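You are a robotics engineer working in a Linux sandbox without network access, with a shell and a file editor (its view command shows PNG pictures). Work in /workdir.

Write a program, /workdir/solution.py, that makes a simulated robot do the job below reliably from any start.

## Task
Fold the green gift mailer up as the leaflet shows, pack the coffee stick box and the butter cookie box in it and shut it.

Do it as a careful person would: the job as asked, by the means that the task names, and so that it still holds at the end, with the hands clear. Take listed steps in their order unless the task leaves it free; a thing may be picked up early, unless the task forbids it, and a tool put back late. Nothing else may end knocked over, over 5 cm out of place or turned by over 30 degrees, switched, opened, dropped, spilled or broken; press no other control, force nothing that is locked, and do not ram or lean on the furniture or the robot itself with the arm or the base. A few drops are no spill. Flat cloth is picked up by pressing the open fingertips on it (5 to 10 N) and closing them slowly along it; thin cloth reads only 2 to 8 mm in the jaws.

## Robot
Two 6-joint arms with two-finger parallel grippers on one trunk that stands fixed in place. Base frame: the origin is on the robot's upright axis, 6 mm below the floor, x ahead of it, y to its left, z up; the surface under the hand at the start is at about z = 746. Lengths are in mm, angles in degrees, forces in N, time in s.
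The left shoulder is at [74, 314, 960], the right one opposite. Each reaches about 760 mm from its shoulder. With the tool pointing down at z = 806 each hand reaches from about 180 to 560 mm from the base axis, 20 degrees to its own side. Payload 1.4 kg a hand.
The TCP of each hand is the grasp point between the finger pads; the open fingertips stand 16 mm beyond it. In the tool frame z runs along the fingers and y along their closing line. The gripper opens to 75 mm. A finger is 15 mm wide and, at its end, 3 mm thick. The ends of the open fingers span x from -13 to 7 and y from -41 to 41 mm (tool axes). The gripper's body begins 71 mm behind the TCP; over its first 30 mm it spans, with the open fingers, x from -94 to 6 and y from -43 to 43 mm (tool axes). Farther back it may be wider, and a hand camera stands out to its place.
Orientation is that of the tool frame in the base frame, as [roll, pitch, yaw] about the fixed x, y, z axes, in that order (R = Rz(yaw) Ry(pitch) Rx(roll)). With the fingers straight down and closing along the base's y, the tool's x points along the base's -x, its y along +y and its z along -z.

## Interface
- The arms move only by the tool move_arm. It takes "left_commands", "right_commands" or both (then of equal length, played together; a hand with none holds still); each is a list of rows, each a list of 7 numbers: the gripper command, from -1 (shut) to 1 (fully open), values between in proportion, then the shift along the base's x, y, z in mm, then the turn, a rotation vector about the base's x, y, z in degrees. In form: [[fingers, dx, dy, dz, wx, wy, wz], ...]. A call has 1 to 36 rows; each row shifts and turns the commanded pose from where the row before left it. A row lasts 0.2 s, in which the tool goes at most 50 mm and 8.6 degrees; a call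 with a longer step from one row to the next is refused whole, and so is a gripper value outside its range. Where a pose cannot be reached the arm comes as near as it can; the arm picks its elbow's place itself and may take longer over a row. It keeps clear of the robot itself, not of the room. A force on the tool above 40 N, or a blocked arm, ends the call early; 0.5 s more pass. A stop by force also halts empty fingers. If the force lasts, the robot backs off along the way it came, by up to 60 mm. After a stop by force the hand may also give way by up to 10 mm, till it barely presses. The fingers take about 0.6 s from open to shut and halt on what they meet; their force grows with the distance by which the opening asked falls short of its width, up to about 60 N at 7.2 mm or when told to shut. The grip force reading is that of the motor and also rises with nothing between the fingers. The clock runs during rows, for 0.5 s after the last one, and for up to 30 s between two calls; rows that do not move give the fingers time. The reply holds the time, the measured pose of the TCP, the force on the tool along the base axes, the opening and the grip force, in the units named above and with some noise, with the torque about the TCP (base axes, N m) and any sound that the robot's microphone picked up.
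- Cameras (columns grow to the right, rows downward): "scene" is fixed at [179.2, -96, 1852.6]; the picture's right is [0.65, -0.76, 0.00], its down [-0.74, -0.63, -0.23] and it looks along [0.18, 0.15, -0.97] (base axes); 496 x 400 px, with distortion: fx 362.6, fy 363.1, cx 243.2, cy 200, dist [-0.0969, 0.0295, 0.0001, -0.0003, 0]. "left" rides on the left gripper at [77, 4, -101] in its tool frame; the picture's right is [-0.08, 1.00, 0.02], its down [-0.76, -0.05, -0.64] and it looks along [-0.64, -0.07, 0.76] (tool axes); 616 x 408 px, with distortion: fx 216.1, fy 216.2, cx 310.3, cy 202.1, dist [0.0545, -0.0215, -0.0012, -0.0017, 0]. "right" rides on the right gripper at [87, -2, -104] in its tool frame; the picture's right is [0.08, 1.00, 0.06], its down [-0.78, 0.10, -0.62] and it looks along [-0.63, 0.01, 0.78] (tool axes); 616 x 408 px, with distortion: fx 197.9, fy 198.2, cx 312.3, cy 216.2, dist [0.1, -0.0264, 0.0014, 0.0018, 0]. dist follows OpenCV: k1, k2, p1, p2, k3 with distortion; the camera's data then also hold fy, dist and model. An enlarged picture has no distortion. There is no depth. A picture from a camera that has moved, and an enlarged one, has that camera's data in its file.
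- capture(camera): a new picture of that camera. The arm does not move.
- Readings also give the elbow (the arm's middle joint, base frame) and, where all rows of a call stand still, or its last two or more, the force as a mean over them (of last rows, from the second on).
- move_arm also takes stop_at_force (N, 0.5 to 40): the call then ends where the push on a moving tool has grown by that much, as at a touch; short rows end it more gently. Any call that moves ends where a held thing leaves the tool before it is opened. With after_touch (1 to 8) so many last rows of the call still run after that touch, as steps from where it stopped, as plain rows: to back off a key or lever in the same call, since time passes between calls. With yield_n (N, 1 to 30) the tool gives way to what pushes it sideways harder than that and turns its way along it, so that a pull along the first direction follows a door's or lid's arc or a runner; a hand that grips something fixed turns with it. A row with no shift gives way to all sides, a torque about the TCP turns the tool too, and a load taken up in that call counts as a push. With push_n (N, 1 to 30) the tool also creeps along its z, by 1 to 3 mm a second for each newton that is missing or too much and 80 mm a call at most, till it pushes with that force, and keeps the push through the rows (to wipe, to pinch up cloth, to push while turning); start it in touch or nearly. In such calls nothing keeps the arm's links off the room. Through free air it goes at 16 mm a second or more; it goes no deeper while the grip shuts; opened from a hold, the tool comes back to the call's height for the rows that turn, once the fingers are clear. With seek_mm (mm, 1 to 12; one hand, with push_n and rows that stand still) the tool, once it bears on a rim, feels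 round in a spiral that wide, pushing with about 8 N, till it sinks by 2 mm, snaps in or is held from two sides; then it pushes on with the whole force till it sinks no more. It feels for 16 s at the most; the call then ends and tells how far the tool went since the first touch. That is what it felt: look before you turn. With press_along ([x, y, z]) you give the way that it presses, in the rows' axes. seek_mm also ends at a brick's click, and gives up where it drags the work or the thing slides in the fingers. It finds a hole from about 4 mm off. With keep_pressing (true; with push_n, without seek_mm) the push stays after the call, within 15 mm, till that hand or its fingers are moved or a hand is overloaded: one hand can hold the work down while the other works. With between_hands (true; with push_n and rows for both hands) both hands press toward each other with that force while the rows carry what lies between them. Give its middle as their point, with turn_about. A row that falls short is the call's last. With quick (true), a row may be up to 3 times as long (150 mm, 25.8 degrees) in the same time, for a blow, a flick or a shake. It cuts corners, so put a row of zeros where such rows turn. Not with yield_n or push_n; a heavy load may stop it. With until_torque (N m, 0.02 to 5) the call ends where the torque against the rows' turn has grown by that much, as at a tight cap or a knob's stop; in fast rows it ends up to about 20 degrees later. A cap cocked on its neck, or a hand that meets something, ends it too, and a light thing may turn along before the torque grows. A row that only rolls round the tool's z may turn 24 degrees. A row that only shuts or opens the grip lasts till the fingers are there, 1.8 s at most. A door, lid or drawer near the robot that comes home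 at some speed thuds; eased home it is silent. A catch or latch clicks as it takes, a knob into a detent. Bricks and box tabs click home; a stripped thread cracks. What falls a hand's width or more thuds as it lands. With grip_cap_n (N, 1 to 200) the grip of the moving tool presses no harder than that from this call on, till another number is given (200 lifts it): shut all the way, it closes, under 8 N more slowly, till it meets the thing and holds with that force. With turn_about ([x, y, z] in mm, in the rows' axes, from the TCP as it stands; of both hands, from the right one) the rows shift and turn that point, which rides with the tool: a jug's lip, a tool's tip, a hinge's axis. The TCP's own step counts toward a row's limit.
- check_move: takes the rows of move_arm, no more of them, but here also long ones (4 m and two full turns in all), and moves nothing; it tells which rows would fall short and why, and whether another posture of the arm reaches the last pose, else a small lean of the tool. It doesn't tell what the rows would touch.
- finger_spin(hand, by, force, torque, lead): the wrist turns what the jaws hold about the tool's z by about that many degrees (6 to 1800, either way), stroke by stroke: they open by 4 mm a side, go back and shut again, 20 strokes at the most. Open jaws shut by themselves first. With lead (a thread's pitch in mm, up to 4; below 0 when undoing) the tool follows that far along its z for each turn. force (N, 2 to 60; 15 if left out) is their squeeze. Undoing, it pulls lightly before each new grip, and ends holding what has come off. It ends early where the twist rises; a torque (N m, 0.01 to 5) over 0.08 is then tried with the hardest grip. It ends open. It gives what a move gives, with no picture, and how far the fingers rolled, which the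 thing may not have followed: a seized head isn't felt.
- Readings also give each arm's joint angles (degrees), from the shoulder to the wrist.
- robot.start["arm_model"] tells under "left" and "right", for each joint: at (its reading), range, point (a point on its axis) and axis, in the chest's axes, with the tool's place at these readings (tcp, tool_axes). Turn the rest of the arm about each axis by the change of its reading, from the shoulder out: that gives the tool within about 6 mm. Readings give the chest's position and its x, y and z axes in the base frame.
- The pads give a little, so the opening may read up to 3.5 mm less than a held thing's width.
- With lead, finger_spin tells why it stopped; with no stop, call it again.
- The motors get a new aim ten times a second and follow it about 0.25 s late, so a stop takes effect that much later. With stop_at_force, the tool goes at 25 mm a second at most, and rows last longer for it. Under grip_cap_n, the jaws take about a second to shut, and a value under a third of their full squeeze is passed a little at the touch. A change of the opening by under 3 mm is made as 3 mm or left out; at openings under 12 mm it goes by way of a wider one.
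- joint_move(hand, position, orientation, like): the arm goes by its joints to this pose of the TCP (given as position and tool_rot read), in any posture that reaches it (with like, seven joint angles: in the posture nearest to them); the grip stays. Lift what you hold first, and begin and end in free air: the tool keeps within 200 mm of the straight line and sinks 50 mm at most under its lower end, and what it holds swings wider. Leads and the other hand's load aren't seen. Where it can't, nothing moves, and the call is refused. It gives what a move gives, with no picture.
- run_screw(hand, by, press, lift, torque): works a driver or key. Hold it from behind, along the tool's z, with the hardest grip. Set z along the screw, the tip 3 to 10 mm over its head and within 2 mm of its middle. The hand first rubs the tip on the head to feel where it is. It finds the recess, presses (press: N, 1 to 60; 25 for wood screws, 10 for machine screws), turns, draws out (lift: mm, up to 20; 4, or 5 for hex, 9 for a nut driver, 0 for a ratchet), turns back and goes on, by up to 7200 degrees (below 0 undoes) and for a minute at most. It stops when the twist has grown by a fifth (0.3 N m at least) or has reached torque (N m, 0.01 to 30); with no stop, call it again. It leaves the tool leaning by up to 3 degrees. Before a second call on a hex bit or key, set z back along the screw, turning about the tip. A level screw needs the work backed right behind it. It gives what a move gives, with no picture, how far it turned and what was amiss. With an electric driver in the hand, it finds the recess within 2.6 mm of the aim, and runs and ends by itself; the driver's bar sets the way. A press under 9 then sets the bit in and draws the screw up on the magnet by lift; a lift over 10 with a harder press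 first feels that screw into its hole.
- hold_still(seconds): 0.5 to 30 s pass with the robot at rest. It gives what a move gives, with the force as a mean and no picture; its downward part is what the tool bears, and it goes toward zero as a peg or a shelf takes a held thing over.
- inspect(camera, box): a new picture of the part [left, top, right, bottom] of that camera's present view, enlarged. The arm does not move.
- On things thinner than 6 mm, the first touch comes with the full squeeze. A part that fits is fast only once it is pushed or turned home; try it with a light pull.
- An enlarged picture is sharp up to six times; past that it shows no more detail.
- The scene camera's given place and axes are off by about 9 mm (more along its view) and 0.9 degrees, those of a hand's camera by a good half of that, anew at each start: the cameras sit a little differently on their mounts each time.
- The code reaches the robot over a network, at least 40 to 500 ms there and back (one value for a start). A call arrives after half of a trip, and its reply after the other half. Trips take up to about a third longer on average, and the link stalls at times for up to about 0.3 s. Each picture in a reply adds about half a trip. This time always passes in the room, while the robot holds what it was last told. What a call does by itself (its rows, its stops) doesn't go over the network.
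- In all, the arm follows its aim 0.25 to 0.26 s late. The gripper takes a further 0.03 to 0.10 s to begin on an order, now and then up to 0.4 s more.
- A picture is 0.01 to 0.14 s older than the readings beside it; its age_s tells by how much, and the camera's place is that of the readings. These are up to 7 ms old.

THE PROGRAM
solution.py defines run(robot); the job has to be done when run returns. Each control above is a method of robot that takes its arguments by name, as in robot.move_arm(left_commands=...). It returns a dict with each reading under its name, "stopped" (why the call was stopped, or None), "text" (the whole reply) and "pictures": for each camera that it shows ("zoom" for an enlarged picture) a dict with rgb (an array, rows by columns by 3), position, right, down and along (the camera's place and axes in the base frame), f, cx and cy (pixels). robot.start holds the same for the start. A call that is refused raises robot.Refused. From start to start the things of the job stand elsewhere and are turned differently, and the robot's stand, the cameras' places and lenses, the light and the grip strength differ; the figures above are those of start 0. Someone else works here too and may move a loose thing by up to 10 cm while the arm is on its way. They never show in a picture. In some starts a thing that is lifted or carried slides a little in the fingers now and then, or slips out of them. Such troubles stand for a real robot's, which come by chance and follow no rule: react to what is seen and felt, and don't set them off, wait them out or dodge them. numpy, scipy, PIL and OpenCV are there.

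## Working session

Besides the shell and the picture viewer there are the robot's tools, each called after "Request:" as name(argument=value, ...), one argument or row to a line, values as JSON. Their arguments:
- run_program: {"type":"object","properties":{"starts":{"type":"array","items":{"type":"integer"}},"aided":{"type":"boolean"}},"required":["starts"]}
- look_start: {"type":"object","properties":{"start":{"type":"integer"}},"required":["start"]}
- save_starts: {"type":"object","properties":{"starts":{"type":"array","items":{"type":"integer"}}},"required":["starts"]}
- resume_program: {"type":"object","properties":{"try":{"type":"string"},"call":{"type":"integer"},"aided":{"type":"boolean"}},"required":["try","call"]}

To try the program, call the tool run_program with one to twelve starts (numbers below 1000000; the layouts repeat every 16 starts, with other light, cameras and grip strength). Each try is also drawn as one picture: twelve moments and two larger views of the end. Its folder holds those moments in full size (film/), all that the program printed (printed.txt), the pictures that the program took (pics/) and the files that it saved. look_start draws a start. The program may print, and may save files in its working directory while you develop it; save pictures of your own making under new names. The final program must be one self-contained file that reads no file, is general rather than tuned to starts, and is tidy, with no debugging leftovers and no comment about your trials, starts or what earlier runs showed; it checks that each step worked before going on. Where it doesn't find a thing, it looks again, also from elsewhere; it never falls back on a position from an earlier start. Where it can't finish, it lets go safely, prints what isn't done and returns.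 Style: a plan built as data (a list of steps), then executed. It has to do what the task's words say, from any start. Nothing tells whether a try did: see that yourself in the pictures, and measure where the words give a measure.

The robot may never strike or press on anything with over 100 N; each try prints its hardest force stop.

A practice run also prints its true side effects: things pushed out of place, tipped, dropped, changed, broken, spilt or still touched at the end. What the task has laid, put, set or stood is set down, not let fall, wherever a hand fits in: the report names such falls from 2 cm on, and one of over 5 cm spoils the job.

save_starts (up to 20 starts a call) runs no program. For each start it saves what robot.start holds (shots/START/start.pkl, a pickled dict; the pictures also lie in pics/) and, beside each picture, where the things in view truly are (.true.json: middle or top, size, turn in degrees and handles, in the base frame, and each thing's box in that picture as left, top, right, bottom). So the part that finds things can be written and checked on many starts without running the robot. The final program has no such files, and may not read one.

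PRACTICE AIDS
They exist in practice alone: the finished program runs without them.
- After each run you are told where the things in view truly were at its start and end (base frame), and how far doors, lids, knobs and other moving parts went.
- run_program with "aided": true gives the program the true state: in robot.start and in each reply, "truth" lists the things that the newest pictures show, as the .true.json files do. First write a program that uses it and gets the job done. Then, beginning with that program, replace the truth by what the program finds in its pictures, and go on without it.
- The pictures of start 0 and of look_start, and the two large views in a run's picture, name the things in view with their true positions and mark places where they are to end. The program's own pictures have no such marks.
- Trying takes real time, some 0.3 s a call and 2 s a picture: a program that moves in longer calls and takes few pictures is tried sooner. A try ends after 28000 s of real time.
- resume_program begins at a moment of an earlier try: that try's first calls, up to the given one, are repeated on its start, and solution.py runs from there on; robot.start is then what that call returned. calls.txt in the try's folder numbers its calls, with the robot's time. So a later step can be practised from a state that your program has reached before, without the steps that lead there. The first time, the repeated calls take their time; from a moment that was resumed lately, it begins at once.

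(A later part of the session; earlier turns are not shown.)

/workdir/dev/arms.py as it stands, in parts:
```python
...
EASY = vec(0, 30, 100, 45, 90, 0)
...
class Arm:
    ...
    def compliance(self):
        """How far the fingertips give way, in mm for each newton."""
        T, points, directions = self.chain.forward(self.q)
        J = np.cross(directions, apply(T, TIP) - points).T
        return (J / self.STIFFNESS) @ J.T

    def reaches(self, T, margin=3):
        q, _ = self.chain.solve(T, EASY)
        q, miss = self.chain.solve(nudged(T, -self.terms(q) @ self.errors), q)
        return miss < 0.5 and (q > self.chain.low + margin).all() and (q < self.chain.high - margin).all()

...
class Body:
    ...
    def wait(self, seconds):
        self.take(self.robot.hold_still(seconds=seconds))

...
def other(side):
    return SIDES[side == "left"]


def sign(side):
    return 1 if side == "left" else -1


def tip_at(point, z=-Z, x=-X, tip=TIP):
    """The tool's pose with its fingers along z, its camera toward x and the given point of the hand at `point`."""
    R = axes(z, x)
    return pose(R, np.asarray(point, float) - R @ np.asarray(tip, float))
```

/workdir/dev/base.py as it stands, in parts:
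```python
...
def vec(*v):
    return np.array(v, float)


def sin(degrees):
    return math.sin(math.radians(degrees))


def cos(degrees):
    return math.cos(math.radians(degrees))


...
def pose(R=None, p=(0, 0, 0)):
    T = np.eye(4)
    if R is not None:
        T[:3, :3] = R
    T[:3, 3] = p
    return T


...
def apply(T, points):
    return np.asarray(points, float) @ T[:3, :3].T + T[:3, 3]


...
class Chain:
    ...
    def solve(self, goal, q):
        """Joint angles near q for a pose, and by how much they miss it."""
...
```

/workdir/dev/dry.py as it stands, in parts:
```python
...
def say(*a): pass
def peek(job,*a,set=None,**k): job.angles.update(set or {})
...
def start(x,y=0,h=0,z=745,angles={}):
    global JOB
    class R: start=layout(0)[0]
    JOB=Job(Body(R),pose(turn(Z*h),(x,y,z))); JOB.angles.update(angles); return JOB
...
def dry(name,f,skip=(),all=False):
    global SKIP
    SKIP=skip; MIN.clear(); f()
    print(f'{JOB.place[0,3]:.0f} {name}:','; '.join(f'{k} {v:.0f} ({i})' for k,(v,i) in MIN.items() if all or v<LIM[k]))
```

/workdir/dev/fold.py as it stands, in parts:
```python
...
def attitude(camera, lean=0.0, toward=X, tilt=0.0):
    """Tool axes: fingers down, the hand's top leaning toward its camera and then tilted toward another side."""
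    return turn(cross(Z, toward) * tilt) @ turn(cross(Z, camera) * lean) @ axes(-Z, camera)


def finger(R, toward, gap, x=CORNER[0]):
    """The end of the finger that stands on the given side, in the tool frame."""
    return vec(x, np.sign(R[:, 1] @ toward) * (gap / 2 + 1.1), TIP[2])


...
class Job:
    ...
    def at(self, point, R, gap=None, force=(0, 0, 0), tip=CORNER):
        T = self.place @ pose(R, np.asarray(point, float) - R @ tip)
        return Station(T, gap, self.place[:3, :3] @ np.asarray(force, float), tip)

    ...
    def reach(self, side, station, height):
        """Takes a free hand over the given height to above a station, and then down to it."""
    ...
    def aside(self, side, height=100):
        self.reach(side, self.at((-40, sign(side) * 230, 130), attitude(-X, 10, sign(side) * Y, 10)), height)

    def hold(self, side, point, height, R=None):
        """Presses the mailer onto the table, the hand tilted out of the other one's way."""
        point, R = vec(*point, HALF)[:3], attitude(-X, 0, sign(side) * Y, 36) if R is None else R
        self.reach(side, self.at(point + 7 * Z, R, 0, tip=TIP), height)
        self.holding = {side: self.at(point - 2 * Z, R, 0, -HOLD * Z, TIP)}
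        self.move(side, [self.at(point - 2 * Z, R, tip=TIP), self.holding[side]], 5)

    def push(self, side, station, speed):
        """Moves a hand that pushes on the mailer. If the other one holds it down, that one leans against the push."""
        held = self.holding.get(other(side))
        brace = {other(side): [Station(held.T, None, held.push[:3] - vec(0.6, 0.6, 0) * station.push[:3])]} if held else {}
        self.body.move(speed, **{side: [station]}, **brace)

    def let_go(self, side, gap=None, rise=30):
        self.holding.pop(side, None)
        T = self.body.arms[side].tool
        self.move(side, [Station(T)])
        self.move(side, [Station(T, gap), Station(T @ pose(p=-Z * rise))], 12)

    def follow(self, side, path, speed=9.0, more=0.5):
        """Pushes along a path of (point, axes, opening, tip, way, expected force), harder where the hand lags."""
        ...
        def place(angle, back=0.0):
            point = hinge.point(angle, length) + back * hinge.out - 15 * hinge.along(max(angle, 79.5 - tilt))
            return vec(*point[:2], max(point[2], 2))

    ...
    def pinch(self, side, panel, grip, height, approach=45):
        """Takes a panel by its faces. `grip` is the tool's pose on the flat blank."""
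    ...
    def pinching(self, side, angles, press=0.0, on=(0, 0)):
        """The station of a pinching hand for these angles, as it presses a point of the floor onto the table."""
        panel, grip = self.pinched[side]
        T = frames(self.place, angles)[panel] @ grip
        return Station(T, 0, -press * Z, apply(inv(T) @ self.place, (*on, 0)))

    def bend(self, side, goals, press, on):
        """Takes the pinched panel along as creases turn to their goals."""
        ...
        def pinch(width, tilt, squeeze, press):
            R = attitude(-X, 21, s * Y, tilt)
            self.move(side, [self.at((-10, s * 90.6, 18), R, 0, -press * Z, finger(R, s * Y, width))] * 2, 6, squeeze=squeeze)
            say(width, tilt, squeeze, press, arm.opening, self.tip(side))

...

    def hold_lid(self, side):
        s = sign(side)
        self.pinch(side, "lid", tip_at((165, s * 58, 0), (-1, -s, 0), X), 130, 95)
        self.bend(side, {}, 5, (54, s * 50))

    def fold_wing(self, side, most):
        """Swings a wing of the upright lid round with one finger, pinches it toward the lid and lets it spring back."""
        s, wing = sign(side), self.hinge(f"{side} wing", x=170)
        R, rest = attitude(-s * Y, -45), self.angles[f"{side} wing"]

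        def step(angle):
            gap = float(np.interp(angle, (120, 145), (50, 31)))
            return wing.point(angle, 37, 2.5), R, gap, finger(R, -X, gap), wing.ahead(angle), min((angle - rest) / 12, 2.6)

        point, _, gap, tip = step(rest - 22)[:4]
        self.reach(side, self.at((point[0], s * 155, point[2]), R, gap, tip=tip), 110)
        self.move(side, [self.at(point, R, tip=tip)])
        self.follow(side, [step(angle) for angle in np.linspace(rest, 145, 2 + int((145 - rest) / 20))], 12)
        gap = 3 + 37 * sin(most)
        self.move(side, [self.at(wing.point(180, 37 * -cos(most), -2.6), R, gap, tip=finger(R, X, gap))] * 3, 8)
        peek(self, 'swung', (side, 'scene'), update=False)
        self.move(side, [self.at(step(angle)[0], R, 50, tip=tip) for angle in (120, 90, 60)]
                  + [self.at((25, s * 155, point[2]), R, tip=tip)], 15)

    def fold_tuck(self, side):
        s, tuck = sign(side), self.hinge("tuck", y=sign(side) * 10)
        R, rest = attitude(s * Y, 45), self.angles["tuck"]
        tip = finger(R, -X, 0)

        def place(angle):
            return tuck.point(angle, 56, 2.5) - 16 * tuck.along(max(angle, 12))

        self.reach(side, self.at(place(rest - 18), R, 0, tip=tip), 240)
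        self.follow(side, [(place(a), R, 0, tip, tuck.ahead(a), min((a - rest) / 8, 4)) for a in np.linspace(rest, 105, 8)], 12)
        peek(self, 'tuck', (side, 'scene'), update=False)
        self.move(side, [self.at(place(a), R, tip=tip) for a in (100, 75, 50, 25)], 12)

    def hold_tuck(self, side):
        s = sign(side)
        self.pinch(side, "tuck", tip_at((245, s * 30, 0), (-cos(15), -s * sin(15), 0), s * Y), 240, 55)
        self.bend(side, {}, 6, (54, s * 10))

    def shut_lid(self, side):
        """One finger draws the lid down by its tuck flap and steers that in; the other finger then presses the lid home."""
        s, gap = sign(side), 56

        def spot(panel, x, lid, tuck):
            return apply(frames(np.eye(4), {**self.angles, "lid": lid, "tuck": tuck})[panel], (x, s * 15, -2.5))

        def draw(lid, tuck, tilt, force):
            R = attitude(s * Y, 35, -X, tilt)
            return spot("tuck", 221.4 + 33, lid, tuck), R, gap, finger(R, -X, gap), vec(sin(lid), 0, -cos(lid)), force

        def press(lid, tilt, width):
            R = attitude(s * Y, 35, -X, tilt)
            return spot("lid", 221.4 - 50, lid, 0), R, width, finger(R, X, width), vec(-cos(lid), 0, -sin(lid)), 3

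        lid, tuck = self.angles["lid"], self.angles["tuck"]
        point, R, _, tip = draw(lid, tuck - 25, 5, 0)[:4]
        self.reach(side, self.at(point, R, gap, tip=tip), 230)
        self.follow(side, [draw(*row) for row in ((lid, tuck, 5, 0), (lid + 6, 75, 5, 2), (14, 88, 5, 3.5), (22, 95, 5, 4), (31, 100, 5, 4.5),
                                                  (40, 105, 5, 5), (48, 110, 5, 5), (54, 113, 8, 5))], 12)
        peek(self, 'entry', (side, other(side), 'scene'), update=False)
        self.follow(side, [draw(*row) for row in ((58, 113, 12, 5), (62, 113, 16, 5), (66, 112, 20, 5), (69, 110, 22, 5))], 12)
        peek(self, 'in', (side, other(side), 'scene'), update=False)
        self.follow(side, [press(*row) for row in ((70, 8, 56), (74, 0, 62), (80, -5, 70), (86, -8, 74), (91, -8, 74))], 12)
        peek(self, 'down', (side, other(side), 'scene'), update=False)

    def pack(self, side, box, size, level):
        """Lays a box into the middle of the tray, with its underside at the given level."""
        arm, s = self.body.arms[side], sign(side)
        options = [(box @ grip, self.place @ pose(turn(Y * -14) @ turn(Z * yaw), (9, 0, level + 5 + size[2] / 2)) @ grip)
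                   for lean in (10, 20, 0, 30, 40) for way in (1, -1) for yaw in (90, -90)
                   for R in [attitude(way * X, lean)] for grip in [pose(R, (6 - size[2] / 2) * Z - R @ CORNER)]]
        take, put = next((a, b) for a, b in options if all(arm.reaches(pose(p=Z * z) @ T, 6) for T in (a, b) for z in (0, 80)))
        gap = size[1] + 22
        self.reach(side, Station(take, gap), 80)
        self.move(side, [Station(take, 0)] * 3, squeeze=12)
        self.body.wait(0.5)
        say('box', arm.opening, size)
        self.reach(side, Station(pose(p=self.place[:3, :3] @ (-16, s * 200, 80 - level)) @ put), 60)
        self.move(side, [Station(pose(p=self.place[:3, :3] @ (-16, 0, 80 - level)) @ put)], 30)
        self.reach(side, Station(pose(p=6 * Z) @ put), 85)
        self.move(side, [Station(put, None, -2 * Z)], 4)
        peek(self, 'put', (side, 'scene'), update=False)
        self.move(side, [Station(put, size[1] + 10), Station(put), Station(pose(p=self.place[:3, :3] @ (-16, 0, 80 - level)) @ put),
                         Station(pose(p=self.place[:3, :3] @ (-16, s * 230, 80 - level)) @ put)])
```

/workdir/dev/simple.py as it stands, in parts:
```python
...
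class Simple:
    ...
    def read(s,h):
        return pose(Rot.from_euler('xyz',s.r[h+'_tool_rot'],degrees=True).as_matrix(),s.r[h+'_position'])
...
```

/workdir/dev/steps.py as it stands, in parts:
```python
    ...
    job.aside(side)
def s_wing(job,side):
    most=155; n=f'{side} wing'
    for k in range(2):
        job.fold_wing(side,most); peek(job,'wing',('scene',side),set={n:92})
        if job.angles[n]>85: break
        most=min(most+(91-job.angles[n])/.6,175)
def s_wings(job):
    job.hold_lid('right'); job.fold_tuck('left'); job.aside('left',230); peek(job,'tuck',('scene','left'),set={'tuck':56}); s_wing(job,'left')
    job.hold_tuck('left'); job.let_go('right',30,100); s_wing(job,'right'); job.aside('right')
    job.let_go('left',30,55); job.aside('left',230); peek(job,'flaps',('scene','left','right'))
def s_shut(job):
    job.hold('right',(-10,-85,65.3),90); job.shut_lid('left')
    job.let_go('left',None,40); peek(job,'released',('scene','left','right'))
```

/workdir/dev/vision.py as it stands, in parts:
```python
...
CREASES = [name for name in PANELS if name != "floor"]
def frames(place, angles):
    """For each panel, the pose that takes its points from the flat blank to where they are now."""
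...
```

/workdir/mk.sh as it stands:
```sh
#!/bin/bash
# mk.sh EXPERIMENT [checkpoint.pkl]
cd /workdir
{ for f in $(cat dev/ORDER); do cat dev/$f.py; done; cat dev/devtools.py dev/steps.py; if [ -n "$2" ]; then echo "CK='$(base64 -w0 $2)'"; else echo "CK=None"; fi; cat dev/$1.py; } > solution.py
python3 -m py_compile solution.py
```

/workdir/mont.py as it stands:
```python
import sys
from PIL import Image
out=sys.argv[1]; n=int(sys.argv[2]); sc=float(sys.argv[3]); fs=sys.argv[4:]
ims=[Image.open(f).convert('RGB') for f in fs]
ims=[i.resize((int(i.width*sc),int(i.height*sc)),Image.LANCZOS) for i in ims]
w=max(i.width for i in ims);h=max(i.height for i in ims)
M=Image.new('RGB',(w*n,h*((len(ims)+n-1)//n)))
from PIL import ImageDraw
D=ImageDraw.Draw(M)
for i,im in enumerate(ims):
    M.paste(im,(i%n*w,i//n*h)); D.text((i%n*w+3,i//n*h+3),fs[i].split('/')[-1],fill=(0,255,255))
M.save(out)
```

```bash
cd /workdir && ls runs/043_start15 && head -60 runs/043_start15/out.txt | cut -c1-200 && python3 mont.py pics/m.png 2 1 $(ls runs/043_start15/s_*tuck*.png)
```

```text
calls.txt
ck_shut.pkl
ck_wings.pkl
film
film.png
log.pkl
out.txt
pics
printed.txt
s_0027_tuck_l.png
s_0028_tuck_s.png
s_0039_tuck_s.png
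s_0040_tuck_l.png
s_0054_swung_l.png
s_0055_swung_s.png
s_0057_wing_s.png
s_0058_wing_l.png
s_0071_swung_l.png
s_0072_swung_s.png
s_0074_wing_s.png
s_0075_wing_l.png
s_0102_swung_r.png
s_0103_swung_s.png
s_0105_wing_s.png
s_0106_wing_r.png
s_0120_swung_r.png
s_0121_swung_s.png
s_0123_wing_s.png
s_0124_wing_r.png
s_0137_flaps_s.png
s_0138_flaps_l.png
s_0139_flaps_r.png
s_0161_entry_l.png
s_0162_entry_r.png
s_0163_entry_s.png
s_0168_in_l.png
s_0169_in_r.png
s_0170_in_s.png
s_0176_down_l.png
s_0177_down_r.png
s_0178_down_s.png
s_0181_released_s.png
s_0182_released_l.png
s_0183_released_r.png
solution.py
[7]    pinched 2.1
[16]   fol [ 64.5  10.  207.5] [-1.5  0.1  3.5] 0.5 0.0
[17]   fol [ 50.7  10.  206.8] [-0.9 -0.2  4. ] 2.22 0.0
[18]   fol [ 40.7  10.  203.7] [ 0.3 -0.1  5.8] 4.1 0.0
[19]   fol [ 31.9  10.  198.1] [ 6.5 -0.2  9.9] 4.61 0.0
[20]   fol [ 31.9  10.  198.1] [4.  0.5 8.4] 5.59 0.0
[21]   fol [ 31.9  10.  198.1] [0.  0.7 6. ] 6.32 0.0
[22]   fol [ 24.8  10.  190.4] [6.7 0.9 4.5] 6.68 0.0
[23]   fol [ 24.8  10.  190.4] [5.6 1.2 3.2] 7.34 0.0
[24]   fol [ 20.   10.  181.2] [15.9  1.5  4.2] 7.85 0.0
[25]   fol [ 17.7  10.  171. ] [26.3  3.2  5. ] 8.0 0.0
[26]   fol [ 18.1  10.  160.5] [31.   5.   8.3] 8.0 0.0
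[28] SNAP tuck [398.0, -11.0, 750.0] -86.0 0 front=89 back=90 lid=1 tuck=31 Lbe=90 Ltop=81 Linner=98 Lwing=0 Rfe=90 Router=90 Rtop=81 Rinner=98 Rwing=1
[40] SNAP tuck [397.0, -10.0, 750.0] -86.0 0 front=89 back=90 lid=-1 tuck=15 Lbe=90 Ltop=81 Lwing=0 Rfe=90 Router=90 Rtop=81 Rinner=98 Rwing=1
[44]   fol [ 56.4 113.5 116. ] [ 0.4  0.4 -3.5] 0.5 49.9
[45]   fol [ 44.8 112.4 116.1] [ 1.1  0.1 -3.6] 2.06 49.9
[46]   fol [ 34.1 107.7 116.2] [-0.8 -0.1 -3.4] 3.3 49.9
[47]   fol [ 25.4 100.  116.2] [-0.5 -0.3 -3.3] 3.21 49.9
[48]   fol [ 19.6  89.9 116.3] [-1.4 -1.4 -3. ] 3.11 50.2
[49]   fol [ 17.1  78.5 116.3] [ 0.1 -1.3 -1.8] 2.75 50.2
[50]   fol [ 18.3  66.9 116.3] [ 0.9  0.9 -0.9] 2.41 50.2
[51]   fol [ 23.1  56.3 116.3] [3.7 1.4 0.4] 2.57 44.5
[52]   fol [ 30.9  47.6 116.2] [4.7 3.5 0.2] 2.32 31.7
[55] SNAP swung [397.0, -10.0, 750.0] -86.0 0 lid=-1 tuck=15 Lbe=90 Louter=90 Ltop=81 Linner=98 Lwing=154 Rbe=90 Router=90 Rtop=81 Rinner=98 Rwing=1
[58] SNAP wing [398.0, -10.0, 750.0] -87.0 0 back=90 lid=-1 tuck=15 Lbe=90 Ltop=81 Lwing=80 Rfe=90 Rbe=90 Router=90 Rtop=81 Rinner=98 Rwing=1
[64]   fol [ 18.9  85.6 116.6] [ 2.4  0.2 -1.8] 0.5 50.2
[65]   fol [ 17.8  75.2 116.6] [ 1.6 -2.3  0.5] 2.0 50.2
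[66]   fol [ 19.6  64.8 116.6] [ 3.1 -2.3  3.4] 2.58 50.2
[67]   fol [ 24.4  55.3 116.5] [4.1 0.3 3. ] 1.67 44.5
[68]   fol [ 31.5  47.6 116.4] [4.7 3.4 2.6] 1.13 32.8
[72] SNAP swung [398.0, -10.0, 750.0] -87.0 0 back=90 lid=-1 tuck=15 Lbe=90 Louter=90 Ltop=81 Linner=98 Lwing=172 Router=90 Rtop=81 Rinner=98 Rwing=1
[75] SNAP wing [398.0, -9.0, 750.0] -87.0 0 back=90 lid=-1 tuck=15 Lbe=90 Louter=90 Ltop=81 Lwing=95 Rfe=90 Rbe=90 Router=90 Rtop=81 Rinner=98 Rwing=1
[82]    pinched 2.1
[92]   fol [  56.9 -113.5  116. ] [ 1.9 -0.2 -5.1] 0.5 50.2
[93]   fol [  45.4 -112.4  116.1] [-0.9  2.4 -4.4] 2.31 49.9
[94]   fol [  34.7 -107.7  116.3] [ 1.7  0.7 -4.3] 3.19 49.9
[95]   fol [ 26.1 -99.9 116.4] [ 1.6  0.7 -4.4] 3.34 50.2
[96]   fol [ 20.2 -89.8 116.5] [ 0.9  1.1 -3.6] 3.4 50.2
[97]   fol [ 17.8 -78.5 116.6] [ 4.2  1.4 -1.8] 3.24 50.2
[98]   fol [ 19.  -66.9 116.6] [ 4.7  1.  -1.2] 2.89 50.2
[99]   fol [ 23.8 -56.3 116.5] [ 4.2 -1.6 -2. ] 2.24 44.2
[100]   fol [ 31.6 -47.6 116.4] [ 4.8 -4.  -1.7] 1.95 31.5
[103] SNAP swung [400.0, -9.0, 750.0] -87.0 0 front=90 back=90 lid=0 tuck=14 Ltop=81 Lwing=95 Rfe=90 Rbe=90 Router=90 Rtop=81 Rinner=98 Rwing=152
[106] SNAP wing [400.0, -9.0, 750.0] -87.0 0 back=90 lid=0 tuck=14 Lbe=90 Ltop=81 Linner=98 Lwing=95 Rfe=90 Rbe=90 Router=90 Rtop=81 Rinner=98 Rwing=81
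[113]   fol [ 17.8 -84.8 115.9] [-2.  -0.1 -0.9] 0.5 50.2
[114]   fol [ 16.9 -74.5 115.9] [-0.1  1.8  0.4] 1.79 50.2
[115]   fol [ 18.9 -64.4 115.9] [0.8 1.5 1.4] 2.62 50.2
[116]   fol [ 23.6 -55.2 115.9] [ 1.1 -0.   3.2] 2.18 43.2
[117]   fol [ 30.6 -47.6 116. ] [ 2.7 -2.7  2.8] 2.02 31.2
[121] SNAP swung [400.0, -8.0, 750.0] -87.0 0 front=90 back=90 lid=0 tuck=14 Ltop=81 Lwing=95 Rfe=90 Rbe=90 Router=90 Rtop=82 Rinner=98 Rwing=170
[124] SNAP wing [400.0, -8.0, 750.0] -87.0 0 back=90 lid=0 tuck=14 Lbe=90 Ltop=81 Linner=98 Lwing=95 Rfe=90 Rbe=90 Router=90 Rtop=82 Rinner=98 Rwing=92
[139] SNAP flaps [400.0, -8.0, 750.0] -87.0 0 front=90 lid=0 tuck=14 Lfe=90 Lbe=90 Louter=90 Ltop=81 Linner=98 Lwing=95 Rfe=90 Rbe=90 Router=90 Rtop=82 Rinner=98 Rwing=92
[139] CHECKPOINT wings call 139 time 1005.2 real 454
[152]   fol [ 47.5  15.  200. ] [ 1.1  0.2 -0.3] 0.5 55.9
[154]   fol [ 10.   15.  174.2] [12.3  0.4  2.6] 2.46 55.9
[155]   fol [ -4.9  15.  159.6] [16.2  1.   2.1] 4.15 55.9
[156]   fol [-16.4  15.  146.7] [11.3  1.4  5.1] 4.35 56.2
[157]   fol [-27.   15.  132.3] [5.6 3.2 3.5] 4.94 56.2
[158]   fol [-34.7  15.  116.9] [23.   0.5  3.4] 5.47 55.9
[159]   fol [-38.8  15.  102.7] [23.3 -3.   9.1] 2.66 55.9
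```

View /workdir/pics/m.png

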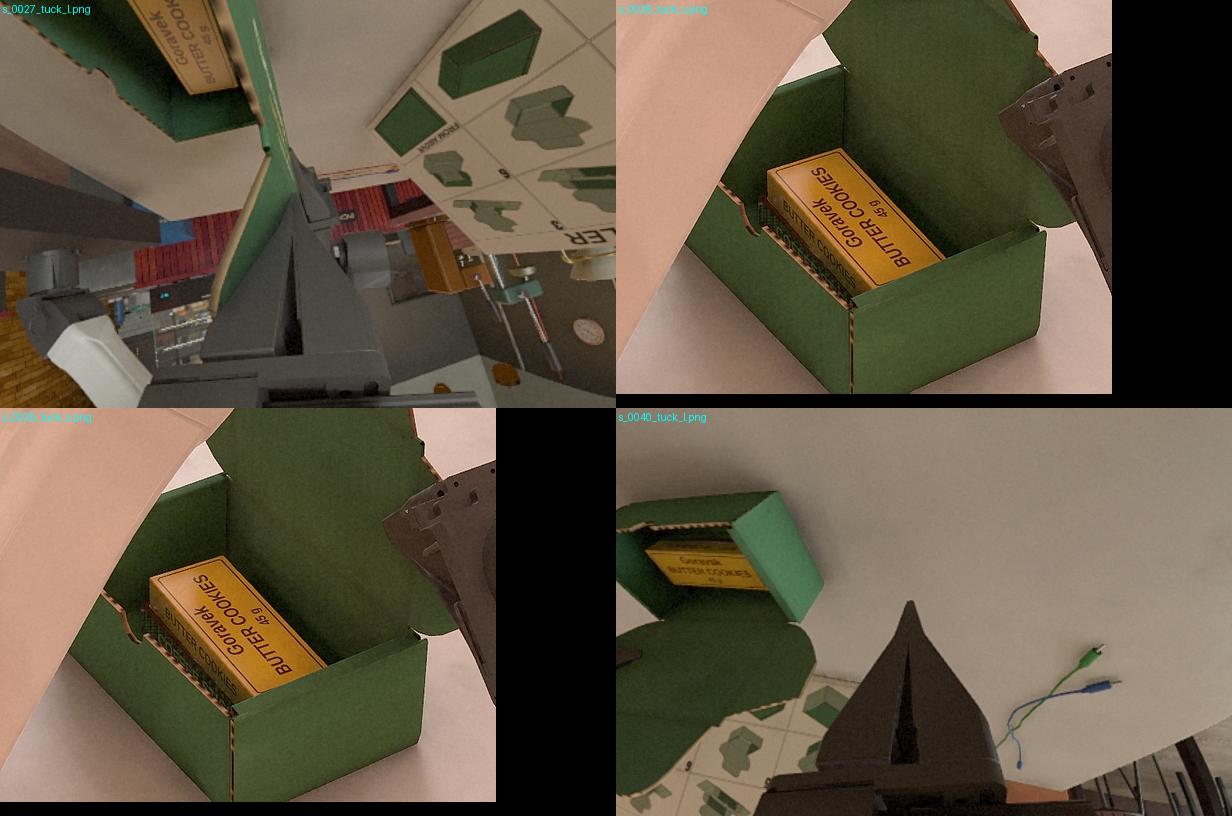

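```bash
cd /workdir && cat dev/off.py dev/dry.py; cat /tmp/d3.py | head -40
```

```text
import sys,json,pickle
exec(''.join(open(f'/workdir/dev/{m}.py').read() for m in open('/workdir/dev/ORDER').read().split()))
np.set_printoptions(precision=1,suppress=True,linewidth=200)
say=print
def layout(n):
    st=pickle.load(open(f'/workdir/shots/{n}/start.pkl','rb')); T={}
    for c in ('scene','left','right'):
        d=json.load(open(f'/workdir/shots/{n}/pics/000_{c}.true.json'))
        for t in (d if isinstance(d,list) else d.get('things',d)): T[t['name'].replace('green gift mailer','').strip()]=t
    m=T.get('')
    return st,(pose(turn(Z*(m['yaw']+90)),m['centre']) if m else None),T
# offline run of manoeuvres with perfect arms; prints the least clearances of each
exec(open('/workdir/dev/off.py').read())
from scipy.spatial import ConvexHull, cKDTree
def surf(P,d=9):
    H=ConvexHull(P,qhull_options='QJ'); out=[]
    for a,b,c in P[H.simplices]:
        n=int(max(np.linalg.norm(a-b),np.linalg.norm(a-c),np.linalg.norm(c-b))/d)+1
        out+=[a+(b-a)*i/n+(c-a)*j/n for i in range(n+1) for j in range(n+1-i)]
    out=np.array(out); _,i=np.unique(np.round(out/4),axis=0,return_index=True); return np.vstack([P,out[i]])
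def blk(xs,ys,zs): return np.array([(x,y,z) for x in xs for y in ys for z in zs],float)
_C={}
def cloud(g):
    g=int(round(g/3)*3)
    if g not in _C:
        hp=hand_pieces(g); cyl=np.array([(-44+30*cos(a),30*sin(a),z) for a in range(0,360,30) for z in(-86,-265)])
        parts=[('rail',hp[0]),('motor',cyl),('cam',blk((72,99),(-14,14),(-120,-90))),('stalk',blk((-15,85),(-6,6),(-124,-112)))]+[('fing',p) for p in hp[2:]]
        S=[surf(p) for _,p in parts]; _C[g]=(np.vstack(S),np.concatenate([[n]*len(s) for (n,_),s in zip(parts,S)]))
    return _C[g]
MIN={}
def tube(a,b,r):
    d=unit(b-a); u=unit(cross(d,(.1,.2,1))); w=cross(d,u); n=int(np.linalg.norm(b-a)/12)+2
    return [a+(b-a)*k+r*(cos(t)*u+sin(t)*w) for k in np.linspace(0,1,n) for t in range(0,360,30)]
def armcloud(a,T,q):
    P,N=cloud(a.opening); _,p,D=a.chain.forward(q); o=sign(a.side)*D[4]; w=p[4]-o*((p[4]-p[3])@o)
    E=np.array(tube(w,w+86*o,31)+tube(p[3]-D[3]*35,p[3]+D[3]*35,35)+tube(p[2],p[3],35))
    return np.vstack([apply(T,P),E]),np.r_[N,['wrist']*len(E)],np.r_[P[:,2]<-12,[True]*len(E)]
def low(k,v,info=''):
    if k not in MIN or v<MIN[k][0]: MIN[k]=(v,info)
def panel_dist(P,name,T):
    p=apply(inv(T),P); pn=PANELS[name]
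    return np.hypot(np.maximum((p@pn.outward.T-pn.limit).max(1),0),np.maximum(np.abs(p[:,2])-1.5,0))
import inspect as _i
def caller():
    return '/'.join([f.function for f in _i.stack(0)[2:7] if f.function not in('move','play','swing','dry','<module>','<lambda>')][:2])
def fake_play(self,paths,most=None,**o):
    who=caller()
    for k in range(max(map(len,paths.values()))):
        for side,path in paths.items():
            a=self.arms[side]; a.station=path[min(k,len(path)-1)]
            a.sent,a.q=a.order_for(a.station,a.q); a.reading=a.chain.forward(a.q)[0]; a.opening=a.station.gap
            miss=np.linalg.norm(twist_between(a.reading,a.aim)); tag=f'{side[0]}:{who}'
            qs=a.chain.solve(a.sent,a.q)[0]; m=np.minimum(np.minimum(a.q,qs)-a.chain.low,a.chain.high-np.maximum(a.q,qs))
            low('joint',m.min()-miss,f'{tag} j{m.argmin()}'); low('elbow',a.q[2],tag)
            W,N,up=armcloud(a,a.reading,a.q); C=armcloud(a,a.sent,qs)[0]; low('far',JOB.place[0,3]+290-(W[:,0]-0.3*(W[:,2]-750)).max(),tag)
            for Q in (W,C): low('base',np.maximum(Q[:,0]-170,Q[:,2]-860).min(),tag)
            b=self.arms[other(side)]; Wb=armcloud(b,b.reading,b.q)[0]; Cb=apply(b.sent@inv(b.reading),Wb)
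            if np.linalg.norm(a.reading[:3,3]-b.reading[:3,3])<400:
                low('hands',cKDTree(Wb).query(W)[0].min(),tag); low('cmd',cKDTree(Cb).query(C)[0].min(),tag)
            i=W[up,2].argmin(); low('table',W[up,2][i]-JOB.place[2,3],f'{tag} {N[up][i]}')
            F=frames(JOB.place,JOB.angles)
            for n in CREASES:
                if any(JOB.angles.get(x,0)>3 for x in ancestors(n)):
                    moving=any(x in SKIP for x in ancestors(n))
                    if moving and not who.startswith('reach'): continue
                    d=panel_dist(W,n,F[n]); low('own' if moving else 'card',d.min(),f'{tag} {N[d.argmin()]}-{n}')
Body.play=fake_play; Body.wait=lambda s,t:None
def say(*a): pass
def peek(job,*a,set=None,**k): job.angles.update(set or {})
def keep(*a): pass
def start(x,y=0,h=0,z=745,angles={}):
    global JOB
    class R: start=layout(0)[0]
    JOB=Job(Body(R),pose(turn(Z*h),(x,y,z))); JOB.angles.update(angles); return JOB
LIM=dict(far=10,joint=4,elbow=35,base=8,hands=15,cmd=15,table=10,card=8,own=3)
SKIP=()
def dry(name,f,skip=(),all=False):
    global SKIP
    SKIP=skip; MIN.clear(); f()
    print(f'{JOB.place[0,3]:.0f} {name}:','; '.join(f'{k} {v:.0f} ({i})' for k,(v,i) in MIN.items() if all or v<LIM[k]))
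exec(open('/workdir/dev/dry.py').read())
A={n:90 for n in CREASES if not any(w in n for w in('lid','tuck'))}
for x in (380,420):
  j=start(x,0,0,745,A); a=j.body.arms['left']
  for cam in (1,-1):
   for l in (0,15,30,45):
    grip=tip_at((221.4+18,30,0),(-cos(l),-sin(l),0),cam*Y)
    ok=[t for t in range(0,131,5) if a.reaches(frames(j.place,{**A,'tuck':t})['tuck']@grip,5)]
    print(x,cam,l,ok[:1],ok[-1:],len(ok))
  j=start(x,-11,1,750,{**A,'left wing':0,'right wing':0})
  j.aside('right'); dry('pack',lambda:(j.pack('right',pose(turn(Z*-45),(377,-385,758)),(115,44,19),20.5),j.aside('right')),[],1)
```

```bash
cd /workdir && cat > /tmp/d4.py <<'E'
exec(open('/workdir/dev/dry.py').read())
A={n:90 for n in CREASES if not any(w in n for w in('lid','tuck'))}
def runs(ok):
    out=[]
    for t in ok:
        if out and t==out[-1][1]+10: out[-1][1]=t
        else: out.append([t,t])
    return out
for x,y in ((380,0),(420,0),(380,-50)):
  j=start(x,y,0,745,A); a=j.body.arms['left']
  if x==420: print(a.chain.low,a.chain.high)
  for cam in (1,-1):
   for l in (30,45,60,70,80,90,100):
    grip=tip_at((221.4+26,52,0),(-cos(l),-sin(l),0),cam*vec(sin(l),-cos(l),0))
    ok=[t for t in range(0,181,10) if a.reaches(frames(j.place,{**A,'tuck':t})['tuck']@grip,4)]
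    print(x,y,cam,l,runs(ok), [a.chain.solve(frames(j.place,{**A,'tuck':t})['tuck']@grip,EASY)[0].round().astype(int) for t in (0,120)] if l in(70,90) else '')
E
python3 /tmp/d4.py
```

```text
380 0 1 30 [[0, 70]] 
380 0 1 45 [[0, 70]] 
380 0 1 60 [[0, 80]] 
380 0 1 70 [[20, 80]] [array([  9,  31, 113,  13,  22, 116]), array([ 10,  53, 136, -87,  29,  79])]
380 0 1 80 [[50, 80]] 
380 0 1 90 [[70, 180]] [array([  9,  53, 120, -78,   9, 117]), array([ 10,  45, 122, -77,  10,  60])]
380 0 1 100 [[140, 180]] 
380 0 -1 30 [[0, 80]] 
380 0 -1 45 [[0, 70]] 
380 0 -1 60 [[0, 70]] 
380 0 -1 70 [[0, 70]] [array([ 14,  21, 107,  19,  24, -54]), array([  7,  93, 132, -87,   3, 117])]
380 0 -1 80 [[0, 70]] 
380 0 -1 90 [[0, 50]] [array([ 10,  31, 126, -67,  10,   0]), array([ 10,  69, 125, -87,   6, 117])]
380 0 -1 100 [] 
[-147.  -87.    3.  -87.    3. -117.] [172. 117. 174.  87. 177. 117.]
420 0 1 30 [[0, 80]] 
420 0 1 45 [[0, 80]] 
420 0 1 60 [[0, 80]] 
420 0 1 70 [[10, 90]] [array([  8,  38, 100,  20,  22, 114]), array([  9,  56, 124, -87,  28,  80])]
420 0 1 80 [[50, 90]] 
420 0 1 90 [[70, 180]] [array([  9,  56, 109, -70,   8, 117]), array([  9,  50, 111, -70,   9,  60])]
420 0 1 100 [[140, 180]] 
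420 0 -1 30 [[0, 80]] 
420 0 -1 45 [[0, 80]] 
420 0 -1 60 [[0, 80]] 
420 0 -1 70 [[0, 80]] [array([ 13,  29,  94,  26,  23, -57]), array([  8, 106,  97, -87,   3, 117])]
420 0 -1 80 [[0, 80]] 
420 0 -1 90 [[0, 70]] [array([  9,  37, 115, -62,   9,   0]), array([  9, 117,   3,  87,   3,  42])]
420 0 -1 100 [] 
380 -50 1 30 [[50, 80]] 
380 -50 1 45 [[40, 80]] 
380 -50 1 60 [[40, 80]] 
380 -50 1 70 [[50, 80]] [array([ 17,  31, 114,  -4,  26, 117]), array([ 19,  53, 132, -87,  37,  75])]
380 -50 1 80 [[60, 90]] 
380 -50 1 90 [[70, 180]] [array([ 16,  55, 116, -80,  16, 117]), array([ 17,  46, 119, -75,  17,  60])]
380 -50 1 100 [[100, 180]] 
380 -50 -1 30 [[0, 80]] 
380 -50 -1 45 [[0, 80]] 
380 -50 -1 60 [[0, 70]] 
380 -50 -1 70 [[0, 70]] [array([ 21,  22, 107,   6,  29, -42]), array([ 14, 106, 118, -87,   3, 117])]
380 -50 -1 80 [[0, 70]] 
380 -50 -1 90 [[0, 60]] [array([ 17,  33, 123, -66,  17,   0]), array([ 18,  77, 117, -87,  10, 117])]
380 -50 -1 100 [] 
```

```bash
cd /workdir && python3 - <<'E'
import re
s=open('dev/fold.py').read()
a=s.index('    def hold_lid'); b=s.index('    def fold_wing')
s=s[:a]+s[b:]
a=s.index('    def fold_tuck'); b=s.index('    def pack')
s=s[:a]+'''    def hold_tuck(self, side):
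        s = sign(side)
        self.pinch(side, "tuck", tip_at((245, s * 30, 0), (-cos(15), -s * sin(15), 0), s * Y), 240, 55)
        self.bend(side, {}, 6, (54, s * 10))

    def fold_tuck(self, side):
        """Rolls the hand with the pinched tuck flap as far as the wrist goes."""
        arm = self.body.arms[side]
        most = max(a for a in range(50, 100, 2) if arm.reaches(self.pinching(side, {**self.angles, "tuck": a}).T))
        self.bend(side, {"tuck": most}, 0, (54, 0))
        self.body.wait(3)
        peek(self, 'tuck', (side, 'scene'), update=False)
        self.bend(side, {"tuck": 0.56 * (most - 8)}, 0, (54, 0))
        self.let_go(side, 30, 55)

    def shut_lid(self, side):
        """One finger draws the lid down by its tuck flap and steers that in; the other finger then presses the lid home."""
        s, arm, rest = sign(side), self.body.arms[side], vec(self.angles["lid"], self.angles["tuck"])

        def spot(panel, x, lid, tuck):
            return apply(frames(np.eye(4), {**self.angles, "lid": lid, "tuck": tuck})[panel], (x, s * 15, -2.5))

        def draw(lid, tuck, tilt):
            R, point = attitude(s * Y, 35, -X, tilt), spot("tuck", 256, lid, tuck)
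            ways = np.degrees([spot("tuck", 256, lid + 1, tuck) - point, spot("tuck", 256, lid, tuck + 1) - point])
            return point, R, 56, np.linalg.pinv(ways) @ (230 * np.clip(((lid, tuck) - rest) / 35, 0, 1)), finger(R, -X, 56)

        def press(lid, tilt, width):
            R = attitude(s * Y, 35, -X, tilt)
            return spot("lid", 221.4 - 50, lid, 0), R, width, finger(R, X, width), vec(-cos(lid), 0, -sin(lid)), 3

        self.reach(side, self.at(*draw(rest[0], rest[1] - 15, 0)), 230)
        more = np.zeros(3)
        for row in ((*rest, 0), (*(rest + (11, 4)), 0), (*(rest + (22, 8)), 3), (33, rest[1] + 15, 5), (37, 68, 5), (40, 82, 5), (43, 96, 5), (47, 108, 5),
                    (51, 114, 6), (54, 114, 8), (58, 114, 12), (62, 114, 16), (66, 112, 20), (69, 110, 22)):
            point, R, gap, force, tip = draw(*row)
            for _ in range(3):
                self.push(side, self.at(point, R, gap, force + more, tip), 12)
                lag = point - self.tip(side, tip)
                say('  draw', row, point, -lag, force, more)
                give = self.place[:3, :3].T @ arm.compliance() @ self.place[:3, :3]
                more = np.clip(more + 0.5 * np.linalg.solve(give, lag), -3, 3)
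                if np.linalg.norm(lag) < 5:
                    break
            if row[0] in (33, 43, 54, 69): peek(self, 'draw', (side, other(side)), update=False)
        self.follow(side, [press(*row) for row in ((70, 8, 56), (74, 0, 62), (80, -5, 70), (86, -8, 74), (91, -8, 74))], 12)
        peek(self, 'down', (side, other(side), 'scene'), update=False)

'''+s[b:]
open('dev/fold.py','w').write(s)
s=open('dev/steps.py').read()
a=s.index('def s_wing(')
s=s[:a]+'''def s_wing(job,side):
    most=169; n=f'{side} wing'
    for k in range(2):
        job.fold_wing(side,most); peek(job,'wing',('scene',side),set={n:92})
        if job.angles[n]>85: break
        most=min(most+(91-job.angles[n])/.6,175)
def s_wings(job):
    job.hold_tuck('right'); s_wing(job,'left'); job.aside('left'); job.let_go('right',30,55); job.aside('right',240)
    job.hold_tuck('left'); s_wing(job,'right'); job.aside('right')
    job.hold('right',(-10,-85,65.3),90)
    job.fold_tuck('left'); peek(job,'flaps',('scene','left','right'))
def s_shut(job):
    job.shut_lid('left')
    job.let_go('left',None,40); peek(job,'released',('scene','left','right'))
'''
open('dev/steps.py','w').write(s)
E
cat > /tmp/d5.py <<'E'
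exec(open('/workdir/dev/dry.py').read()); exec(open('/workdir/dev/steps.py').read())
A={n:90 for n in CREASES if not any(w in n for w in('lid','tuck','wing'))}
for x in (380,420):
  j=start(x,0,0,745,A); j.aside('left'); j.aside('right')
  dry('wings',lambda:s_wings(j),['tuck','left wing','right wing'],1)
  dry('shut',lambda:s_shut(j),['lid'],1)
E
python3 /tmp/d5.py; ./mk.sh e8 runs/042_start15/ck_packed.pkl
```

```text
Traceback (most recent call last):
  File "/tmp/d5.py", line 5, in <module>
    dry('wings',lambda:s_wings(j),['tuck','left wing','right wing'],1)
    ~~~^^^^^^^^^^^^^^^^^^^^^^^^^^^^^^^^^^^^^^^^^^^^^^^^^^^^^^^^^^^^^^^
  File "<string>", line 68, in dry
  File "/tmp/d5.py", line 5, in <lambda>
    dry('wings',lambda:s_wings(j),['tuck','left wing','right wing'],1)
                       ~~~~~~~^^^
  File "<string>", line 45, in s_wings
  File "<string>", line 1053, in hold_tuck
  File "<string>", line 923, in pinch
  File "<string>", line 843, in reach
  File "<string>", line 734, in swing
Trouble: the right hand cannot reach its place
```

```bash
cd /workdir && cat > /tmp/d4.py <<'E'
exec(open('/workdir/dev/dry.py').read())
A={n:90 for n in CREASES if not any(w in n for w in('lid','tuck'))}
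def runs(ok):
    out=[]
    for t in ok:
        if out and t==out[-1][1]+2: out[-1][1]=t
        else: out.append([t,t])
    return out
for x,y in ((380,0),(420,0)):
  j=start(x,y,0,745,A); a=j.body.arms['left']
  for cam in (1,-1):
   for l in (0,15,30,45,60):
    grip=tip_at((245,30,0),(-cos(l),-sin(l),0),cam*vec(sin(l),-cos(l),0))
    T=lambda t:frames(j.place,{**A,'tuck':t})['tuck']@grip
    ok=[t for t in range(0,121,2) if a.reaches(T(t),3)]
    print(x,y,cam,l,runs(ok), [(a.chain.solve(M,EASY)[0].round().astype(int),round(a.chain.solve(M,EASY)[1])) for M in (T(0)@pose(p=-55*Z),T(0)@pose(p=-38*Z),T(0))])
E
python3 /tmp/d4.py
```

```text
380 0 1 0 [[70, 84]] [(array([ 31,  45,  34,  87,  91, 117]), 72), (array([ 31,  42,  45,  87,  90, 117]), 33), (array([ 31,  39,  59,  82,  90, 117]), 13)]
380 0 1 15 [[52, 82]] [(array([ 24,  30,  65,  79,  76, 115]), 0), (array([ 25,  30,  69,  75,  76, 115]), 0), (array([ 26,  31,  76,  67,  77, 117]), 0)]
380 0 1 30 [[0, 80]] [(array([ 17,  24,  82,  65,  61, 109]), 0), (array([ 18,  24,  85,  61,  62, 111]), 0), (array([ 21,  27,  89,  53,  62, 113]), 0)]
380 0 1 45 [[0, 80]] [(array([ 11,  23,  94,  52,  46, 105]), 0), (array([ 13,  23,  96,  48,  46, 107]), 0), (array([ 16,  26,  99,  39,  47, 113]), 0)]
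380 0 1 60 [[14, 82]] [(array([  6,  26, 104,  40,  31, 103]), 0), (array([  9,  26, 105,  34,  31, 107]), 0), (array([ 14,  28, 108,  22,  33, 116]), 0)]
380 0 -1 0 [[8, 88]] [(array([ 40,  59,  11,  87,  90, -50]), 50), (array([ 40,  60,  12,  87,  90, -50]), 29), (array([ 40,  67,   6,  87,  90, -50]), 63)]
380 0 -1 15 [[0, 86]] [(array([ 34,  47,  31,  87,  78, -55]), 34), (array([ 34,  44,  40,  87,  78, -55]), 0), (array([ 35,  43,  52,  77,  78, -54]), 0)]
380 0 -1 30 [[0, 82]] [(array([ 27,  30,  63,  72,  64, -60]), 0), (array([ 28,  30,  66,  69,  64, -59]), 0), (array([ 30,  32,  71,  61,  64, -56]), 0)]
380 0 -1 45 [[0, 78]] [(array([ 20,  23,  81,  58,  48, -63]), 0), (array([ 21,  23,  83,  54,  49, -61]), 0), (array([ 25,  25,  86,  46,  50, -57]), 0)]
380 0 -1 60 [[0, 76]] [(array([ 13,  20,  95,  44,  32, -65]), 0), (array([ 15,  20,  96,  39,  33, -62]), 0), (array([ 20,  22,  99,  28,  35, -54]), 0)]
420 0 1 0 [[64, 86]] [(array([ 29,  61,   3,  87,  90, 117]), 66), (array([ 29,  60,  11,  87,  90, 117]), 53), (array([ 29,  53,  34,  87,  90, 117]), 31)]
420 0 1 15 [[40, 84]] [(array([ 22,  42,  45,  87,  76, 113]), 0), (array([ 22,  41,  51,  82,  76, 113]), 0), (array([ 24,  41,  60,  73,  76, 114]), 0)]
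420 0 1 30 [[0, 82]] [(array([ 15,  34,  67,  70,  61, 108]), 0), (array([ 16,  34,  70,  67,  61, 109]), 0), (array([ 19,  36,  75,  59,  62, 111]), 0)]
420 0 1 45 [[0, 84]] [(array([ 10,  32,  81,  58,  46, 104]), 0), (array([ 11,  32,  83,  54,  46, 106]), 0), (array([ 15,  34,  86,  45,  47, 111]), 0)]
420 0 1 60 [[0, 86]] [(array([  6,  34,  91,  45,  31, 102]), 0), (array([  8,  34,  92,  40,  31, 105]), 0), (array([ 12,  36,  95,  29,  32, 114]), 0)]
420 0 -1 0 [[12, 90]] [(array([ 37,  63,   4,  87,  90, -53]), 69), (array([ 37,  64,   5,  87,  90, -53]), 61), (array([ 37,  67,   7,  87,  90, -53]), 42)]
420 0 -1 15 [[4, 86]] [(array([ 31,  59,  10,  87,  77, -58]), 22), (array([ 32,  64,   3,  87,  77, -57]), 19), (array([ 33,  62,  16,  87,  77, -56]), 37)]
420 0 -1 30 [[0, 84]] [(array([ 25,  43,  42,  82,  63, -62]), 0), (array([ 26,  42,  47,  77,  63, -61]), 0), (array([ 28,  42,  54,  69,  64, -59]), 0)]
420 0 -1 45 [[0, 82]] [(array([ 18,  33,  66,  64,  48, -65]), 0), (array([ 19,  33,  68,  60,  48, -64]), 0), (array([ 23,  35,  72,  52,  49, -60]), 0)]
420 0 -1 60 [[0, 80]] [(array([ 12,  29,  81,  50,  32, -67]), 0), (array([ 14,  29,  83,  45,  33, -64]), 0), (array([ 18,  31,  86,  35,  35, -57]), 0)]
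```

```bash
cd /workdir && python3 - <<'E'
s=open('dev/fold.py').read()
s=s.replace('tip_at((245, s * 30, 0), (-cos(15), -s * sin(15), 0), s * Y), 240, 55)','tip_at((250, s * 36, 0), (-cos(38), -s * sin(38), 0), -s * Y), 240, 55)')
s=s.replace('R, point = attitude(s * Y, 35, -X, tilt), spot','R, point = attitude(-s * Y, -27, -X, tilt), spot').replace('finger(R, -X, 56)','finger(R, -X, 56, -5.5)')
s=s.replace('''            R = attitude(s * Y, 35, -X, tilt)
            return spot("lid", 221.4 - 50, lid, 0), R, width, finger(R, X, width)''','''            R = attitude(-s * Y, -27, -X, tilt)
            return spot("lid", 221.4 - 50, lid, 0), R, width, finger(R, X, width, -5.5)''')
s=s.replace('(x, s * 15, -2.5))','(x, s * 22, -2.5))')
open('dev/fold.py','w').write(s)
E
python3 /tmp/d5.py; ./mk.sh e8 runs/042_start15/ck_packed.pkl
```

```text
380 wings: joint 5 (l:bend/fold_tuck j5); elbow 88 (r:reach/pinch); far 160 (r:fold_wing/s_wing); base 60 (l:bend/fold_tuck); table 83 (r:hold/s_wings fing); card 0 (l:fold_wing/s_wing fing-lid); own 11 (r:reach/hold fing-right wing); hands 98 (l:fold_wing/s_wing); cmd 85 (r:fold_wing/s_wing)
380 shut: joint -6 (l:push/follow j5); elbow 72 (l:reach/shut_lid); far 225 (r:push/shut_lid); base 61 (r:push/shut_lid); hands 92 (l:push/follow); cmd 117 (l:push/shut_lid); table 75 (l:push/shut_lid fing); card 0 (r:push/shut_lid fing-right outer); own 8 (l:reach/shut_lid fing-tuck)
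420 wings: joint 4 (l:bend/fold_tuck j3); elbow 74 (r:reach/pinch); far 160 (r:fold_wing/s_wing); base 63 (l:bend/fold_tuck); table 83 (r:hold/s_wings fing); card 0 (l:fold_wing/s_wing fing-lid); own 11 (r:reach/hold fing-right wing); hands 98 (r:fold_wing/s_wing); cmd 84 (r:fold_wing/s_wing)
420 shut: joint -2 (l:push/follow j5); elbow 54 (l:reach/shut_lid); far 225 (r:push/shut_lid); base 106 (r:push/shut_lid); hands 93 (l:push/follow); cmd 119 (l:push/shut_lid); table 76 (l:push/shut_lid fing); card 0 (r:push/shut_lid fing-right outer); own 7 (l:reach/shut_lid fing-tuck)
```

```bash
cd /workdir && python3 - <<'E'
s=open('dev/fold.py').read()
s=s.replace('tip_at((250, s * 36, 0), (-cos(38), -s * sin(38), 0), -s * Y), 240, 55)','tip_at((248, s * 25, 0), (-cos(40), -s * sin(40), 0), s * Y), 240, 55)')
s=s.replace('attitude(-s * Y, -27, -X, tilt)','attitude(s * Y, 35, -X, tilt)').replace(', 56, -5.5)',', 56)').replace('width, -5.5)','width)').replace('(x, s * 22, -2.5))','(x, s * 15, -2.5))')
open('dev/fold.py','w').write(s)
E
python3 /tmp/d5.py; ./mk.sh e8 runs/042_start15/ck_packed.pkl
```

```text
380 wings: joint 5 (l:bend/fold_tuck j3); elbow 73 (l:reach/pinch); far 160 (r:fold_wing/s_wing); base 59 (l:bend/fold_tuck); table 83 (r:hold/s_wings fing); card 0 (l:fold_wing/s_wing fing-lid); own 11 (r:reach/hold fing-right wing); hands 66 (r:fold_wing/s_wing); cmd 57 (l:fold_wing/s_wing)
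380 shut: joint 19 (l:reach/shut_lid j3); elbow 56 (l:reach/shut_lid); far 225 (r:push/shut_lid); base 67 (r:push/shut_lid); hands 76 (l:push/follow); cmd 115 (l:push/follow); table 83 (r:push/shut_lid fing); card 0 (r:push/shut_lid fing-right outer); own 8 (l:reach/shut_lid fing-tuck)
420 wings: joint 5 (l:bend/fold_tuck j3); elbow 57 (l:reach/pinch); far 160 (r:fold_wing/s_wing); base 52 (l:bend/fold_tuck); table 83 (r:hold/s_wings fing); card 0 (l:fold_wing/s_wing fing-lid); own 11 (r:reach/hold fing-right wing); hands 66 (r:fold_wing/s_wing); cmd 56 (l:fold_wing/s_wing)
420 shut: joint 6 (l:reach/shut_lid j3); elbow 29 (l:reach/shut_lid); far 225 (r:push/shut_lid); base 107 (r:push/shut_lid); hands 76 (l:push/follow); cmd 115 (l:push/shut_lid); table 83 (r:push/shut_lid fing); card 0 (r:push/shut_lid fing-right outer); own 8 (l:reach/shut_lid fing-tuck)
```

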